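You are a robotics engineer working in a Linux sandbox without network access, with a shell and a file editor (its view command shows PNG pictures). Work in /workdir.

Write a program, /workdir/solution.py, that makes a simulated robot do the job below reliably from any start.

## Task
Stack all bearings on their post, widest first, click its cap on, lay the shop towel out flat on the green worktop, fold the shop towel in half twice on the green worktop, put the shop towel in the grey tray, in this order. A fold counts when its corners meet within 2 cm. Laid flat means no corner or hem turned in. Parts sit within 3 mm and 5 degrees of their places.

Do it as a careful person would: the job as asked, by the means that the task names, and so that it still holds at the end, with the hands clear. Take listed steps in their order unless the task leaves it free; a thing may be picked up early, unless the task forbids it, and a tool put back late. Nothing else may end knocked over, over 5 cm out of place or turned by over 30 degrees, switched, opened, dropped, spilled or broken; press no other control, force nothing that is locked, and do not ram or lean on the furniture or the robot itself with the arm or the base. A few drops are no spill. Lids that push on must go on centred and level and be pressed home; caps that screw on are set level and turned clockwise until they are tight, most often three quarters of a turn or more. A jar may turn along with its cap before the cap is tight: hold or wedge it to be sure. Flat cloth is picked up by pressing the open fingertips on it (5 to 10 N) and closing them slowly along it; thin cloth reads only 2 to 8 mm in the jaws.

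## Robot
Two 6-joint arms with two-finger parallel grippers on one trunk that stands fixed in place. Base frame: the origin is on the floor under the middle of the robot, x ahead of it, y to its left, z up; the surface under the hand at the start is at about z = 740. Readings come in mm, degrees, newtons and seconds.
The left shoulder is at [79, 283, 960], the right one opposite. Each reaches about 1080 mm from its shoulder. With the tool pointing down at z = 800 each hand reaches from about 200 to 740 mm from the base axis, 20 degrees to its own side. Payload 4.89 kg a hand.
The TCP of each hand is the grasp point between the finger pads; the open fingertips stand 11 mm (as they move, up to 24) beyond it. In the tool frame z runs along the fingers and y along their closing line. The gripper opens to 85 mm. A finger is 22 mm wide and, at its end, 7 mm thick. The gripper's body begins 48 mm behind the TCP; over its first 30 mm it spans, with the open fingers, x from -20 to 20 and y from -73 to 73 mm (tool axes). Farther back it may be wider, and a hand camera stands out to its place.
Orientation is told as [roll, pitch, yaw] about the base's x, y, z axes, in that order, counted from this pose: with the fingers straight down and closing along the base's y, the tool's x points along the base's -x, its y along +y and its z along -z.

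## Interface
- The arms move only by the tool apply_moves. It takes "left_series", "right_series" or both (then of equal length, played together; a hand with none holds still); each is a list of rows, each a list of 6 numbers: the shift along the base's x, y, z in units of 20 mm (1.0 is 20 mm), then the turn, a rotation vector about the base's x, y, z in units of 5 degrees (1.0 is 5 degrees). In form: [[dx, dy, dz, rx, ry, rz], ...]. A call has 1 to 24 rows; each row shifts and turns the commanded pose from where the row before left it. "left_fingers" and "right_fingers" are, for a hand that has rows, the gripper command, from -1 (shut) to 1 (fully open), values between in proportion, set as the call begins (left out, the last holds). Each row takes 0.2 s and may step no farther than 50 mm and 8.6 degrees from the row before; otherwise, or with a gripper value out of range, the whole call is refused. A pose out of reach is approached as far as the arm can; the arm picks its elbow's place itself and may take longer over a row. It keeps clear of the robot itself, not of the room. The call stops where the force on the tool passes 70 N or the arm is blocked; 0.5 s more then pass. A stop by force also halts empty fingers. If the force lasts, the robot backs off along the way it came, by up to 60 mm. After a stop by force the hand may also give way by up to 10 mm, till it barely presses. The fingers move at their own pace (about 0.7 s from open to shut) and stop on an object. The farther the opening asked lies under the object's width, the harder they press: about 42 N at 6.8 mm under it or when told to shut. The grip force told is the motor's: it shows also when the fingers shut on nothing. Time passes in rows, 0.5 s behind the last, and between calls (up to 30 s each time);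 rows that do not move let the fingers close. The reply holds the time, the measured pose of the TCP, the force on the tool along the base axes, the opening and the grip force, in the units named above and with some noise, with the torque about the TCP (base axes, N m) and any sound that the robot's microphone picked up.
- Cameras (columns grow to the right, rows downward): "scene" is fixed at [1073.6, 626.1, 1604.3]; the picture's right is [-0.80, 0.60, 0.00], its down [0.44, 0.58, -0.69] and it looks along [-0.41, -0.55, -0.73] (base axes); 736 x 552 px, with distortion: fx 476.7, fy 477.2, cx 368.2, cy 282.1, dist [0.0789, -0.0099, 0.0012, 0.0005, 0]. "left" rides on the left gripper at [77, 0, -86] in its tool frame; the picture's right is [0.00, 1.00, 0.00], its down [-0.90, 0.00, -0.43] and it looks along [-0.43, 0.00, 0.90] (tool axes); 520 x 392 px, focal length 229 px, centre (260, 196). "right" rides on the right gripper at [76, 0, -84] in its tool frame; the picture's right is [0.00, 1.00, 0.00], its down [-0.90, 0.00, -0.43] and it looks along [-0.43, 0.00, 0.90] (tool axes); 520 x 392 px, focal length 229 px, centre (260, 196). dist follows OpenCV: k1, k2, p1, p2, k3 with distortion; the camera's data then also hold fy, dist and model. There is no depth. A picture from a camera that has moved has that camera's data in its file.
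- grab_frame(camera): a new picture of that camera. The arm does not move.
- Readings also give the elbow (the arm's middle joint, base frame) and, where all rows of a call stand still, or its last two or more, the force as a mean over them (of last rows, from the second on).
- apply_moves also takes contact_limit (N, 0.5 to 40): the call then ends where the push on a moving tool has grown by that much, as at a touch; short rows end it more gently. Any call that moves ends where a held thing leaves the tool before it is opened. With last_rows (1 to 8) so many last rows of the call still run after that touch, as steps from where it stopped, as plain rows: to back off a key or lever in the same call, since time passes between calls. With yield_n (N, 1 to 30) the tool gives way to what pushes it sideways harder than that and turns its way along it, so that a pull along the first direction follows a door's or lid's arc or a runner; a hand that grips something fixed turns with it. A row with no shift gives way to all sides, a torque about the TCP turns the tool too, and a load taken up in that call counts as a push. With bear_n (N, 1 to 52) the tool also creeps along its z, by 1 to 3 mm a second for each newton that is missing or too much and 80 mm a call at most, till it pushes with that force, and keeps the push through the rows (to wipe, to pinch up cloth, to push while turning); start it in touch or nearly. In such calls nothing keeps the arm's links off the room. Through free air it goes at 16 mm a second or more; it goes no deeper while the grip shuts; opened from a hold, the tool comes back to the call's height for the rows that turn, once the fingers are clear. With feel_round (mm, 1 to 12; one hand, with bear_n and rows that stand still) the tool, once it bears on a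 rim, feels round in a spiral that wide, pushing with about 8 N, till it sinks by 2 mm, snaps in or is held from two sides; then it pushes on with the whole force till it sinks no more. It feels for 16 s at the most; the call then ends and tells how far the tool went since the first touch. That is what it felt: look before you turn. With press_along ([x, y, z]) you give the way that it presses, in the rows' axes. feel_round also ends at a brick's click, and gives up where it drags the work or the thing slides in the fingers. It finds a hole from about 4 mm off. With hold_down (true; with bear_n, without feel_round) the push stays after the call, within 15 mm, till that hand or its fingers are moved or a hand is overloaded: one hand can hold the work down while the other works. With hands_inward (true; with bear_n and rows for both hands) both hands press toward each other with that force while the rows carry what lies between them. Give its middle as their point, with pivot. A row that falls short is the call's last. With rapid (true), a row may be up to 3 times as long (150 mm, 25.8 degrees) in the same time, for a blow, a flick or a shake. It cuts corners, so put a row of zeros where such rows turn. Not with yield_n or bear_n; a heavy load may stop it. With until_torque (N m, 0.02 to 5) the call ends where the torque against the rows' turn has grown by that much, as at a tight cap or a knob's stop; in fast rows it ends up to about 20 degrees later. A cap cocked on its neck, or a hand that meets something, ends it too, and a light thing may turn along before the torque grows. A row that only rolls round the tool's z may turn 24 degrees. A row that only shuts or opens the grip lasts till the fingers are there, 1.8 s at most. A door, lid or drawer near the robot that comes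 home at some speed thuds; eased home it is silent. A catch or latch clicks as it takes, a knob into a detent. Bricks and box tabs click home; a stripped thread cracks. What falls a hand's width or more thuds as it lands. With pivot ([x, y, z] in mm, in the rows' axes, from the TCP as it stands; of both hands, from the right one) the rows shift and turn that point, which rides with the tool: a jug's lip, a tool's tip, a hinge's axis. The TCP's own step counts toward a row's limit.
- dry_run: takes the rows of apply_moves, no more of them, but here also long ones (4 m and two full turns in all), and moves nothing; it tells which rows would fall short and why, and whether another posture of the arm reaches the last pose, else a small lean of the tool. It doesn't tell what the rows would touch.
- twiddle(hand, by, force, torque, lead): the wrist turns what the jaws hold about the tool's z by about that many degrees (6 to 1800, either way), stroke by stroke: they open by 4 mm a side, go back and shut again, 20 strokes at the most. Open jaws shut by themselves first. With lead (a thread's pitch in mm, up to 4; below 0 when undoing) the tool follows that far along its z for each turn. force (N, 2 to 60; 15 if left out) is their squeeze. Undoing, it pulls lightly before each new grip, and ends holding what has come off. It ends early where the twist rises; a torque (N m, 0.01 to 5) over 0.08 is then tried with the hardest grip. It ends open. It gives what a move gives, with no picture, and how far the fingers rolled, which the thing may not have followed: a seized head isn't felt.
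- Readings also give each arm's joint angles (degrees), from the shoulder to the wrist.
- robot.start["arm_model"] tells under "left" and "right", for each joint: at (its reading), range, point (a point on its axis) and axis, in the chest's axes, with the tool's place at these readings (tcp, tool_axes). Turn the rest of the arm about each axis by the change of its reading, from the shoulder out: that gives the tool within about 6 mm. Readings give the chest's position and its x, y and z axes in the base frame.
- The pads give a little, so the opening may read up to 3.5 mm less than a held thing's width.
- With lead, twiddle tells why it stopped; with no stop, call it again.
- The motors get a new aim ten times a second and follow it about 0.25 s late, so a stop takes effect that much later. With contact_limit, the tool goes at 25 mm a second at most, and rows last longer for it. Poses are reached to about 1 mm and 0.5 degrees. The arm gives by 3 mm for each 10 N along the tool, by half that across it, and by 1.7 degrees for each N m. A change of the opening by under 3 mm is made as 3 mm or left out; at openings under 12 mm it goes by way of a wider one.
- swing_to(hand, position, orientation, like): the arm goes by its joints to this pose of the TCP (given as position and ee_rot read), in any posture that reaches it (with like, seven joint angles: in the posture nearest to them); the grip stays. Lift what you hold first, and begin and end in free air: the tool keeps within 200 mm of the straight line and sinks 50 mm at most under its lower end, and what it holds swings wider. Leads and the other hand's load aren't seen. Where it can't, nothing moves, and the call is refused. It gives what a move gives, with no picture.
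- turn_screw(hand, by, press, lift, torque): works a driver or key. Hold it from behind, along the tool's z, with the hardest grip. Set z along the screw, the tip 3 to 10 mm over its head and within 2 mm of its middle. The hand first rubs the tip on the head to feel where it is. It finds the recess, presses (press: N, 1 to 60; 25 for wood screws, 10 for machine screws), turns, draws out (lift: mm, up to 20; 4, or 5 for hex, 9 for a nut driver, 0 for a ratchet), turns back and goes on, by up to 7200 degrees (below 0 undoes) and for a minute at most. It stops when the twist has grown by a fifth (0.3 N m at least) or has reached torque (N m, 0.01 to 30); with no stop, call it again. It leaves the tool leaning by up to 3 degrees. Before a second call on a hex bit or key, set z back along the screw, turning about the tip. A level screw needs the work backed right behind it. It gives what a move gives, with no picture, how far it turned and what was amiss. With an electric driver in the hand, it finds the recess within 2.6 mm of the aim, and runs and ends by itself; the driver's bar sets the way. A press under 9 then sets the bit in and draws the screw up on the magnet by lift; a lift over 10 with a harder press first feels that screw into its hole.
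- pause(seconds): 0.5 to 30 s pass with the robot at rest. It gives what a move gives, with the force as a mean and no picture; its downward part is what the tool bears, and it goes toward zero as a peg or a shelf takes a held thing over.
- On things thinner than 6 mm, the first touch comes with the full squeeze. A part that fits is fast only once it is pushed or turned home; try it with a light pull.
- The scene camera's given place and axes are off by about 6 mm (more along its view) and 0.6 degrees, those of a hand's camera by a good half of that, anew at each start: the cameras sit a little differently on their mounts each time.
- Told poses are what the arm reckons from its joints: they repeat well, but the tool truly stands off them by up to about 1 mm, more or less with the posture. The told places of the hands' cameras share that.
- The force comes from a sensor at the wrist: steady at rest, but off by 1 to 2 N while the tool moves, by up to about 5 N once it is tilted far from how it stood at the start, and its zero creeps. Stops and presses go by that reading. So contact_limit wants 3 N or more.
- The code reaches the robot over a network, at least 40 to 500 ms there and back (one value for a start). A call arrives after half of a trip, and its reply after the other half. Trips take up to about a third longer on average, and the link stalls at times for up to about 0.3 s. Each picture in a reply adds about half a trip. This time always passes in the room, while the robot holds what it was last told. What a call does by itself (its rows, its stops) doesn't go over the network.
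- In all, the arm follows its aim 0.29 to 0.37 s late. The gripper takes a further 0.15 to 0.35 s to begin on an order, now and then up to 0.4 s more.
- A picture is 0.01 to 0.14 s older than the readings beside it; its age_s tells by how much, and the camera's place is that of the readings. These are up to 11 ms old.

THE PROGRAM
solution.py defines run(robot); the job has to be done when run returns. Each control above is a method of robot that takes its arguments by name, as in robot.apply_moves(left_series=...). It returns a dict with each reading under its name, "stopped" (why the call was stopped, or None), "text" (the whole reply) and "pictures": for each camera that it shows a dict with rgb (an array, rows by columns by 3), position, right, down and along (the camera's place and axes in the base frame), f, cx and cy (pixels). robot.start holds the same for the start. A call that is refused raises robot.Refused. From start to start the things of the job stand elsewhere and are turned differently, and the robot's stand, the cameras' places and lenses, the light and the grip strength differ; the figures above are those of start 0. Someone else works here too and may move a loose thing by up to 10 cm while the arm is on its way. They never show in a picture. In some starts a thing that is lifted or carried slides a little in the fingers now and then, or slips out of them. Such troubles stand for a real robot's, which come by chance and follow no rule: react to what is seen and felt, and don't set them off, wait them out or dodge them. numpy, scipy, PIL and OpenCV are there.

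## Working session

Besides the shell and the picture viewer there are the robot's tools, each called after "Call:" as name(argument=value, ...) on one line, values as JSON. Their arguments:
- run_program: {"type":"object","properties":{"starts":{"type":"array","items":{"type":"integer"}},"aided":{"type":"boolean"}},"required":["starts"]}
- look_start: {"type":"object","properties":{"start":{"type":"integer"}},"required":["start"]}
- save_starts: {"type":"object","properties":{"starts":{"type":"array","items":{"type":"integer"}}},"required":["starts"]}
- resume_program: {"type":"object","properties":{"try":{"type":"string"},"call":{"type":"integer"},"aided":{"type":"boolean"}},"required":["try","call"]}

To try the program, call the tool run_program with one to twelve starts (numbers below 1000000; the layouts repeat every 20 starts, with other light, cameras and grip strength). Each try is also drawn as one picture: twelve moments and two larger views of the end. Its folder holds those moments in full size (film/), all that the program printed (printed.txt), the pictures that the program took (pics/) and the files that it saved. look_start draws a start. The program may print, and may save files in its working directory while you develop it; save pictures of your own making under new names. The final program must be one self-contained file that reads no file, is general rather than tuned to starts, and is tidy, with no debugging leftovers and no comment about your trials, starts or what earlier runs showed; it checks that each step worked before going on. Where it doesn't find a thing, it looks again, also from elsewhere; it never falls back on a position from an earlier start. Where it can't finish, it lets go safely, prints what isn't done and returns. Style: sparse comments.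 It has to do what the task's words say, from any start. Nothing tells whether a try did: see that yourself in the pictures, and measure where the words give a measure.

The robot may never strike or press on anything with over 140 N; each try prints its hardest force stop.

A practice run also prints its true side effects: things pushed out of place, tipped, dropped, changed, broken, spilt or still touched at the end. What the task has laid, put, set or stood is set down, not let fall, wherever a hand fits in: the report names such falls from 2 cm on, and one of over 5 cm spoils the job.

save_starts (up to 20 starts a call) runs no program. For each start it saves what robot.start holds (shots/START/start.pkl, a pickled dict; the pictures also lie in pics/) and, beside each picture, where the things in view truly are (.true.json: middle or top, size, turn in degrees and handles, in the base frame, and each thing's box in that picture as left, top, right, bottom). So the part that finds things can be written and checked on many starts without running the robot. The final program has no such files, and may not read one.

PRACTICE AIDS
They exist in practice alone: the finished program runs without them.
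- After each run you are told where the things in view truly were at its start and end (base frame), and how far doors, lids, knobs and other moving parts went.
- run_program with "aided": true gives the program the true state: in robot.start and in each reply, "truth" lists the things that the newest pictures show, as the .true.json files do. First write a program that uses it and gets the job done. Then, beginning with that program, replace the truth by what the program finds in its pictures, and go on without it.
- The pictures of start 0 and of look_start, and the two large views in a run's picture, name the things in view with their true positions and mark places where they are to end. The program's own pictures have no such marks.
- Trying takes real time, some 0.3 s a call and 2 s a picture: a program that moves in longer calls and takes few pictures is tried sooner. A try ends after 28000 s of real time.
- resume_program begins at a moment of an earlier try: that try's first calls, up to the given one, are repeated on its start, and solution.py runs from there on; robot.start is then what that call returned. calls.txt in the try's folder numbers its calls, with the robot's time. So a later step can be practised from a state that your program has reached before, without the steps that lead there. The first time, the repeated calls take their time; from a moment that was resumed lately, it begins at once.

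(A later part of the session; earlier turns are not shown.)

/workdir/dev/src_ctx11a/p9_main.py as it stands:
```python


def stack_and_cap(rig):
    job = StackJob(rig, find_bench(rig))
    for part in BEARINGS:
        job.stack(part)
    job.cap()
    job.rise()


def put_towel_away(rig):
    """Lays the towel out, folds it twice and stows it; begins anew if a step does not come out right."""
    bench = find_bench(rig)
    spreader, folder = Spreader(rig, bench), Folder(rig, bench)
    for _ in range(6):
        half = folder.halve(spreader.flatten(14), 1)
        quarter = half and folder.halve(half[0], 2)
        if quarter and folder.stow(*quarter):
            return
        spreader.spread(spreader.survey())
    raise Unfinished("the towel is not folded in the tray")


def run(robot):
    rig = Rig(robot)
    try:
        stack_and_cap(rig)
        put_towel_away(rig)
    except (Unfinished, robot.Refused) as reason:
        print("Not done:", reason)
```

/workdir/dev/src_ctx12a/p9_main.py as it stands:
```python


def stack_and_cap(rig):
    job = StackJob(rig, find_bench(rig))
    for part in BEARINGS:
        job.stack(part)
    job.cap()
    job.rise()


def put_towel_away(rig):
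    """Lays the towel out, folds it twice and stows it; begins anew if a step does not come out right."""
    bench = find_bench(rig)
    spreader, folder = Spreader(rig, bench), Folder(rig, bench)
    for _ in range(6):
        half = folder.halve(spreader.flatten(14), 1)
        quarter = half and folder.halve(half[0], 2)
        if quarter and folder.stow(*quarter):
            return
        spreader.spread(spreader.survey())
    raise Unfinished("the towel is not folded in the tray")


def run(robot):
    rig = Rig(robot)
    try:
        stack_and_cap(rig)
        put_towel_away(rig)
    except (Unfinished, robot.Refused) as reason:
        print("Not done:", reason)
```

```bash
cd /workdir && wc -l src/* && cat dev/build.sh && cat dev/m54.py
```

```text
  112 src/p0_head.py
  131 src/p1_rig.py
  204 src/p2_view.py
  315 src/p3_parts.py
  389 src/p4_stack.py
  152 src/p5_cloth.py
  193 src/p6_towel.py
  176 src/p7_flat.py
  191 src/p8_fold.py
   30 src/p9_main.py
 1893 total
#!/bin/bash
# usage: build.sh main.py  (debug build)
cd /workdir; cat dev/dbg.py src/p[0-8]*.py ${1:-src/p9_main.py} > solution.py; python3 -c "import ast;ast.parse(open('solution.py').read())"; date
def run(robot):
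    import traceback
    dbg(time.time()); dbg_truth(robot.start)
    rig = Rig(robot)
    try:
        bench = find_bench(rig)
        spreader, folder = Spreader(rig, bench), Folder(rig, bench)
        t = TRUTH.get('grey tray', {}); t = t.get('top', t.get('centre', [0, 0]))
        folder.by_corner = int(t[0] + t[1]) % 2 == 1
        cloth = spreader.flatten(6); dbg('FLAT', rig.state['clock'], time.time())
        r = folder.halve(cloth, 1); dbg('HALF', bool(r))
        r = r and folder.halve(r, 2); dbg('QUARTER', bool(r))
        r = r and folder.stow(r); dbg('STOWED', r)
    except Exception as e:
        dbg('UNFINISHED', traceback.format_exc())
    dbg('END', rig.state['clock'], time.time())
```

```bash
cd /workdir && cat src/p0_head.py src/p1_rig.py src/p2_view.py
```

```text
"""Stack the bearings, cap the post, then flatten, fold and put away the shop towel."""
import itertools
from types import SimpleNamespace as Item

import cv2
import numpy as np
from scipy import ndimage
from scipy.optimize import least_squares, linear_sum_assignment
from scipy.signal import fftconvolve
from scipy.spatial.transform import Rotation

HANDS = ("left", "right")
SIDE = {"left": 1, "right": -1}
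WIDE_OPEN = dict.fromkeys(HANDS, 85)
ARM_BASE = {hand: np.array([60.0, 420.0 * SIDE[hand]]) for hand in HANDS}
REACH = 910.0
FINGERS_DOWN = np.diag([-1.0, 1.0, -1.0])
UP = np.array([0.0, 0.0, 1.0])
TOP = 740.0


class Unfinished(Exception):
    """A step of the job cannot be completed."""


def norm(v):
    return float(np.linalg.norm(v))


def unit(v):
    return np.asarray(v, float) / max(norm(v), 1e-9)


def wrap(angle, period=360.0):
    return (angle + period / 2) % period - period / 2


def heading(v):
    return float(np.degrees(np.arctan2(v[1], v[0])))


def direction(angle):
    return np.array([np.cos(np.radians(angle)), np.sin(np.radians(angle))])


def perp(v):
    return np.array([-v[1], v[0]])


def scatter(points):
    return max(norm(a - b) for a, b in itertools.combinations(points, 2))


def pose(xy, z, yaw=0.0, pitch=0.0, roll=0.0):
    return np.array([xy[0], xy[1], z, roll, pitch, yaw], float)


def axes(p):
    return Rotation.from_euler("xyz", p[3:], degrees=True).as_matrix() @ FINGERS_DOWN


def oriented(position, tool, yaw):
    """The pose with these tool axes, its yaw counted near a given one."""
    angles = Rotation.from_matrix(tool @ FINGERS_DOWN).as_euler("xyz", degrees=True)
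    return np.r_[position, angles[:2], yaw + wrap(angles[2] - yaw)]


def placed(p, grasped, point):
    """The pose moved so that a point given in the tool frame comes to a place."""
    return np.r_[point - axes(p) @ grasped, p[3:]]


def slant(normal):
    return float(np.degrees(np.arccos(np.clip(normal[2], -1, 1))))


def shifted(p, dx=0.0, dy=0.0, dz=0.0):
    return p + np.array([dx, dy, dz, 0, 0, 0])


def at_height(p, z):
    return shifted(p, dz=z - p[2])


def eased(n):
    t = np.arange(1, n + 1) / n
    return t - 0.7 * np.sin(2 * np.pi * t) / (2 * np.pi)


def tip_reach(opening):
    """How far the fingertips stand beyond the TCP; they swing on 57 mm links."""
    return 57 * np.sqrt(1 - (opening / 114 - 0.105) ** 2) - 32.7


def tips(p, opening=0.0):
    return p[:3] + tip_reach(opening) * axes(p)[:, 2]


def by_tips(xy, z, yaw, pitch=0.0, roll=0.0):
    """The pose that brings the shut fingertips to a point."""
    p = pose(xy, z, yaw, pitch, roll)
    return shifted(p, *(-tip_reach(0) * axes(p)[:, 2]))


def backed(p, distance):
    return shifted(p, *(-distance * axes(p)[:, 2]))


def turned(v, angle):
    return v[0] * direction(angle) + v[1] * direction(angle + 90)


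# Balls that wrap a hand above its fingers: middles in the tool frame, and radii.
HAND_BALLS = np.array([(0, 0, -15, 22), (0, 48, -62, 27), (0, -48, -62, 27), (0, 0, -110, 48), (0, 0, -170, 50),
                       (0, 0, -230, 55), (50, 0, -110, 25), (77, 0, -92, 27)], float)


def balls(p):
    return p[:3] + HAND_BALLS[:, :3] @ axes(p).T


def hands_apart(left, right):
    gaps = np.linalg.norm(balls(left)[:, None] - balls(right), axis=-1) - HAND_BALLS[:, 3:] - HAND_BALLS[:, 3]
    return gaps.min() > 6


class Rig:
    """The two arms, driven by absolute poses [x, y, z, roll, pitch, yaw]."""

    def __init__(self, robot):
        self.robot = robot
        self.state = robot.start
        self.sounds = ""
        self.mount = {hand: np.zeros(6) for hand in HANDS}
        self.gain = {hand: np.ones(3) for hand in HANDS}

    def pose(self, hand):
        p = np.array([*self.state[hand + "_position"], *self.state[hand + "_ee_rot"]], float)
        arm = -SIDE[hand] * self.state[hand + "_joint angles"][0]
        p[5] = arm + wrap(p[5] - arm)
        return p

    def opening(self, hand):
        return self.state[hand + "_opening"]

    def force(self, hand):
        return np.array(self.state.get(hand + "_mean force", self.state[hand + "_ft_force"]), float)

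    @staticmethod
    def neutral_yaw(hand, xy):
        """The yaw at which the wrist is in the middle of its travel."""
        arm = xy[:2] - ARM_BASE[hand]
        return heading(arm) + SIDE[hand] * np.degrees(np.arcsin(min(0.9, 127 / norm(arm))))

    def rows(self, ways, step, turn):
        """Rows that take each hand through its poses, all hands in step."""
        ways = {hand: [self.pose(hand), *np.atleast_2d(way)] for hand, way in ways.items()}
        rows = {hand: [] for hand in ways}
        for k in range(len(next(iter(ways.values()))) - 1):
            legs = [way[k + 1] - way[k] for way in ways.values()]
            n = int(max(np.ceil(max(norm(d[:3]) / step, 1.15 * norm(d[3:]) / turn, 1)) for d in legs))
            for hand, way in ways.items():
                points = np.linspace(way[k], way[k + 1], n + 1)
                    twist = Rotation.from_matrix(axes(b) @ axes(a).T).as_rotvec(degrees=True)
                    rows[hand].append([float(v) for v in (*(b[:3] - a[:3]) / 20, *twist / 5)])
        return rows

    def play(self, rows, fingers=None, **options):
        count = len(next(iter(rows.values())))
        for first in range(0, count, 24):
            call = {hand + "_series": series[first:first + 24] for hand, series in rows.items()}
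            for hand, opening in (fingers or {}).items():
                call[hand + "_fingers"] = float(np.clip(opening / 42.5 - 1, -1, 1))
            self.state = self.robot.apply_moves(**call, **options)
            self.sounds += str(self.state.get("heard", ""))
            dbg_move(self, rows, fingers, options)
            if self.state["stopped"]:
                return False
        return True

    def move(self, ways, fingers=None, step=48.0, turn=8.4, **options):
        """True unless the move was stopped on the way."""
        return self.play(self.rows(ways, step, turn), fingers, **options)

    def travel(self, ways, fingers=None):
        """A brisk move through free air; True if every hand got there."""
        self.move(ways, fingers, step=70.0, turn=18.0, rapid=True)
        return self.arrived(ways)

    def follow(self, ways, **options):
        """Moves along paths to their ends, even if a hand loses its load on the way."""
        for _ in range(3):
            self.move(ways, **options)
            if self.arrived(ways):
                return True
            gone = np.argmin(sum(np.linalg.norm(np.array(way) - self.pose(hand), axis=1) for hand, way in ways.items()))
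            ways = {hand: way[min(gone + 1, len(way) - 1):] for hand, way in ways.items()}
        return False

    def arrived(self, ways, within=8.0):
        return all(norm(self.pose(hand) - np.atleast_2d(way)[-1]) < within for hand, way in ways.items())

    def stay(self, hands, rows=1, fingers=None, **options):
        return self.play({hand: [[0.0] * 6] * rows for hand in hands}, fingers, **options)

    def grip(self, fingers, **options):
        return self.stay(fingers, 1, fingers, **options)

    def reaches(self, ways, alone=False):
        """Whether the arms could follow these poses, clear of each other."""
        legs = len(np.atleast_2d(next(iter(ways.values()))))
        left, right = (np.vstack([self.pose(hand), ways.get(hand, [self.pose(hand)] * legs)]) for hand in HANDS)
        for k, t in itertools.product(range(0 if alone else legs), (0.25, 0.5, 0.75, 1.0)):
            if not hands_apart(left[k] + t * (left[k + 1] - left[k]), right[k] + t * (right[k + 1] - right[k])):
                dbg("   hands meet", k, t)
                return False
        for step, turn in ((150, 45), (300, 90), (900, 170)):
            rows = self.rows(ways, step, turn)
            if len(next(iter(rows.values()))) <= max(24, legs):
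                break
        try:
            reply = self.robot.dry_run(**{hand + "_series": series for hand, series in rows.items()})
        except self.robot.Refused:
            return False
        dbg_if("fall short" in reply["text"], "   dry:", reply["text"][:170])
        return "fall short" not in reply["text"]

    def calibrate(self, hand):
        """Finds how the hand's camera sits and sees colours, unless that is known; the fingers must be fully open."""
        if not self.mount[hand].any():
            view = self.look(hand)
            self.mount[hand] = view.mount_error()
            self.gain[hand] *= view.balance()

    def look(self, hand):
        reply = self.robot.grab_frame(camera=hand)
        dbg_truth(reply)
        picture = reply["pictures"][hand]
        rgb = np.clip(picture["rgb"] * self.gain[hand] + 0.5, 0, 255).astype(np.uint8)
        return View({**picture, "rgb": rgb}, self.pose(hand), self.opening(hand)).remounted(self.mount[hand])


# Edges of a finger pad in the tool frame: their ends, and the side that looks brighter.
PAD_EDGES = (((11.2, 43.95, -23), (11.2, 43.95, 8), (0, 1, 0)),
             ((11.2, 49.17, -23), (11.2, 49.17, -3), (0, -1, 0)),
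             ((11.2, 45.2, -26.45), (11.2, 48.0, -26.45), (0, 0, 1)),
             ((-7, 42.5, 10.72), (7, 42.5, 10.72), (0, 0, 1)),
             ((-10.48, 42.5, -20), (-10.48, 42.5, 6), (-1, 0, 0)))
# Half of the gripper's outline in its camera's picture, from the middle column: shut and open.
GRIPPER = np.array([[(0, 350), (0, 350), (0, 208), (-32, 208), (-82, 270), (-262, 378), (-262, 400)],
                    [(0, 350), (-68, 350), (-66, 215), (-108, 215), (-160, 276), (-262, 294), (-262, 400)]])
WORKTOP_GREEN = (0.79, 1.0, 0.8)


def slope(image, pixels, normals):
    """How much an image rises over one pixel along the normals."""
    ends = [pixels + way * normals for way in (0.5, -0.5)]
    high, low = (ndimage.map_coordinates(image, [p[..., 1], p[..., 0]], order=3, mode="nearest", prefilter=False)
                 for p in ends)
    return high - low


class View:
    """A picture from a hand camera, with the geometry to go between pixels and the base frame."""

    def __init__(self, picture, tool, opening):
        self.picture, self.tool, self.opening = picture, tool, opening
        self.rgb = np.asarray(picture["rgb"])
        self.cache = None
        self.free = np.pad(np.full(np.subtract(self.rgb.shape[:2], 2), 255, np.uint8), 1)
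        half = (GRIPPER[0] + min(1.0, opening / 84) * (GRIPPER[1] - GRIPPER[0])).astype(int)
        cv2.fillPoly(self.free, [np.vstack([half, half[::-1] * (-1, 1)]) + (260, 0)], 0)
        self.focal = np.array([picture["f"], picture.get("fy", picture["f"])], float)
        self.centre = np.array([picture["cx"], picture["cy"]], float) - 0.5
        self.origin = np.array(picture["position"], float)
        self.frame = np.array([picture["right"], picture["down"], picture["along"]], float)

    def remounted(self, mount):
        """The same picture for a camera shifted (mm) and turned (degrees) in its own axes."""
        view = View(self.picture, self.tool, self.opening)
        view.origin = view.origin + mount[:3] @ view.frame
        view.frame = Rotation.from_rotvec(mount[3:], degrees=True).as_matrix().T @ view.frame
        return view

    def mount_error(self):
        """How the camera sits on its mount, from the edges of the fully open finger pads in the picture."""
        points, along, brighter = [], [], []
        for mirror in (np.array([1, 1, 1]), np.array([1, -1, 1])):
            for a, b, normal in PAD_EDGES:
                for point in np.linspace(a, b, 7):
                    points.append(self.tool[:3] + axes(self.tool) @ (point * mirror))
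                    along.append(axes(self.tool) @ (unit(np.subtract(b, a)) * mirror))
                    brighter.append(axes(self.tool) @ (normal * mirror))
        points = np.array(points)
        pixels = self.project(points)
        normals = np.array([unit(perp(t)) for t in self.project(points + along) - pixels])
        normals *= np.sign(((self.project(points + brighter) - pixels) * normals).sum(1))[:, None]
        grey = cv2.GaussianBlur(self.rgb.astype(np.float32).mean(-1), (0, 0), 0.7)
        shifts = np.array(list(itertools.product(range(-20, 21), repeat=2)))
        for finger in np.split(np.arange(len(points)), 2):
            fits = np.clip(slope(grey, pixels[finger] + shifts[:, None], normals[finger]), -8, 8).sum(1)
            pixels[finger] += shifts[fits.argmax()]
        mount = np.zeros(6)
        for reach in (2.5, 1.5, 1.5):
            steps = np.arange(-reach, reach + 0.01, 0.05)
            profile = slope(grey, pixels[:, None] + steps[:, None] * normals[:, None], normals[:, None])
            peak = profile.argmax(1)
            clear = (peak > 0) & (peak < len(steps) - 1) & (profile.max(1) > 2.5)
            seen = pixels + steps[peak][:, None] * normals

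            def misfit(m):
                off = ((self.remounted(m).project(points) - seen) * normals).sum(1)
                return np.r_[off[clear] / 0.4, m / (2.5, 2.5, 4.5, 0.22, 0.22, 0.22)]

            mount = least_squares(misfit, mount, loss="soft_l1").x
            pixels = self.remounted(mount).project(points)
        return mount * (clear.mean() > 0.75)

    def balance(self):
        """Gains of red, green and blue that give the worktop its usual colour."""
        green = greens(self.rgb) & (self.free > 0)
        if green.mean() < 0.03:
            return np.ones(3)
        gain = np.array(WORKTOP_GREEN) / np.median(self.rgb[green], 0)
        return gain / gain.mean()

    def project(self, points):
        local = (np.asarray(points, float) - self.origin) @ self.frame.T
        return self.centre + self.focal * local[..., :2] / np.maximum(local[..., 2:], 1e-3)

    def on_plane(self, pixels, z):
        flat = (np.asarray(pixels, float) - self.centre) / self.focal
        rays = np.concatenate([flat, np.ones_like(flat[..., :1])], -1) @ self.frame
        return self.origin + rays * ((z - self.origin[2]) / np.minimum(rays[..., 2:], -1e-3))

    def hide(self, point, radius):
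        """Leaves a held thing out of the picture."""
        size = radius * self.focal[0] / norm(point - self.origin)
        cv2.circle(self.free, [int(v) for v in self.project(point)], int(size), 0, -1)
        self.cache = None

    def tones(self):
        """Smoothed logarithms of the colours; not a number where the gripper is in the way."""
        if self.cache is None:
            self.cache = np.log(cv2.GaussianBlur(self.rgb.astype(np.float32), (0, 0), 0.6) + 30)
            self.cache[self.free == 0] = np.nan
        return self.cache

    def sample(self, points, image=None, mode=cv2.INTER_LINEAR):
        pixels = np.clip(self.project(points), -9, 2000).astype(np.float32)
        return cv2.remap(self.rgb if image is None else image, pixels[..., 0], pixels[..., 1], mode, None, cv2.BORDER_REPLICATE)


class Plan:
    """A top view of a level plane, put together from views; rows run along x, columns along y."""

    def __init__(self, views, low, high, z, scale=1.0):
        self.low, self.scale = np.array(low, float), scale
        grid = np.meshgrid(*(np.arange(a, b, scale) for a, b in zip(low, high)), indexing="ij")
        points = np.stack([*grid, np.full(grid[0].shape, float(z))], -1).astype(np.float32)
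        total = np.zeros(points.shape, np.float32)
        weight = np.zeros(points.shape[:2], np.float32)
        for view in views:
            fade = np.clip(cv2.distanceTransform(view.free, cv2.DIST_L2, 3) / 12, 0, 1)
            near = (300 / np.linalg.norm(points - view.origin, axis=-1)) ** 24
            share = (view.sample(points, fade) ** 3 * near).astype(np.float32)
            total += share[..., None] * view.sample(points, mode=cv2.INTER_CUBIC)
            weight += share
        self.seen = weight > 1e-20
        self.rgb = total / np.maximum(weight, 1e-20)[..., None]

    def place(self, cells):
        return self.low + np.asarray(cells, float) * self.scale

    def cell(self, xy):
        return (np.asarray(xy, float) - self.low) / self.scale

    def values(self, image, xy):
        cells = self.cell(xy)
        return ndimage.map_coordinates(image, [cells[..., 0], cells[..., 1]], order=1, output=float)

    def outline(self, mask):
        contours = cv2.findContours(mask.astype(np.uint8), cv2.RETR_EXTERNAL, cv2.CHAIN_APPROX_NONE)[0]
        return self.place(max(contours, key=cv2.contourArea)[:, 0, ::-1])


def chroma(rgb, blur=1.0):
    """Red against green, green against blue (both as shares of the brightness), and the brightness."""
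    f = cv2.GaussianBlur(np.asarray(rgb, np.float32), (0, 0), blur)
    light = f.sum(-1) + 15
    return (f[..., 0] - f[..., 1]) / light, (f[..., 1] - f[..., 2]) / light, light / 3


def greens(rgb):
    red, yellow, _ = chroma(rgb)
    return (yellow - red > 0.07) & (red < -0.015) & (yellow > 0.01)


def morph(mask, operation, size):
    disc = cv2.getStructuringElement(cv2.MORPH_ELLIPSE, (int(size) | 1, int(size) | 1))
    return cv2.morphologyEx(mask.astype(np.uint8), operation, disc) > 0


def largest(mask):
    labels, count = ndimage.label(mask)
    if count == 0:
        return mask
    return labels == 1 + np.argmax(np.bincount(labels.ravel())[1:])


def rectangle(points):
    """The smallest rectangle round the points: middle, unit axes (the first nearest to x), sides."""
    centre, sides, angle = cv2.minAreaRect(np.asarray(points, np.float32))
    first = direction(wrap(angle, 90))
    if abs(first @ direction(angle)) < 0.7:
        sides = sides[::-1]
    return Item(centre=np.array(centre), axes=np.array([first, perp(first)]), sides=np.array(sides))


def edge_strength(view, points, normals, reach=0.0):
    """The colour step across runs of four points of each guessed outline; not a number where hidden."""
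    half = max(reach, 0.8 * norm(points[0].mean(0) - view.origin) / view.focal[0])
    step = view.sample(points + half * normals, view.tones()) - view.sample(points - half * normals, view.tones())
    return np.sqrt(np.linalg.norm(step.reshape(len(points), -1, 4, 3).mean(2), axis=-1))


def support(strengths):
    """The mean strength along each guess, lower where little of it is seen."""
    strengths = np.hstack(strengths)
    return np.nansum(strengths, 1) / np.maximum(np.isfinite(strengths).sum(1), 24)


def climb(score, start, spread, rounds=12, count=150):
    """A random search that closes in on the best guess; gives it and its score."""
    chance = np.random.default_rng(0)
    middle, cloud = np.array(start, float), np.diag(np.square(spread)) + 1e-9
    best = middle
    for _ in range(rounds):
        guesses = np.vstack([best, middle, chance.multivariate_normal(middle, cloud, count, check_valid="ignore")])
        values = score(guesses)
        good = guesses[np.argsort(-values)[:count // 12]]
        cloud = 0.25 * cloud + 0.75 * (good - middle).T @ (good - middle) / len(good)
        middle, best = good.mean(0), good[0]
    return best, float(values.max())
```

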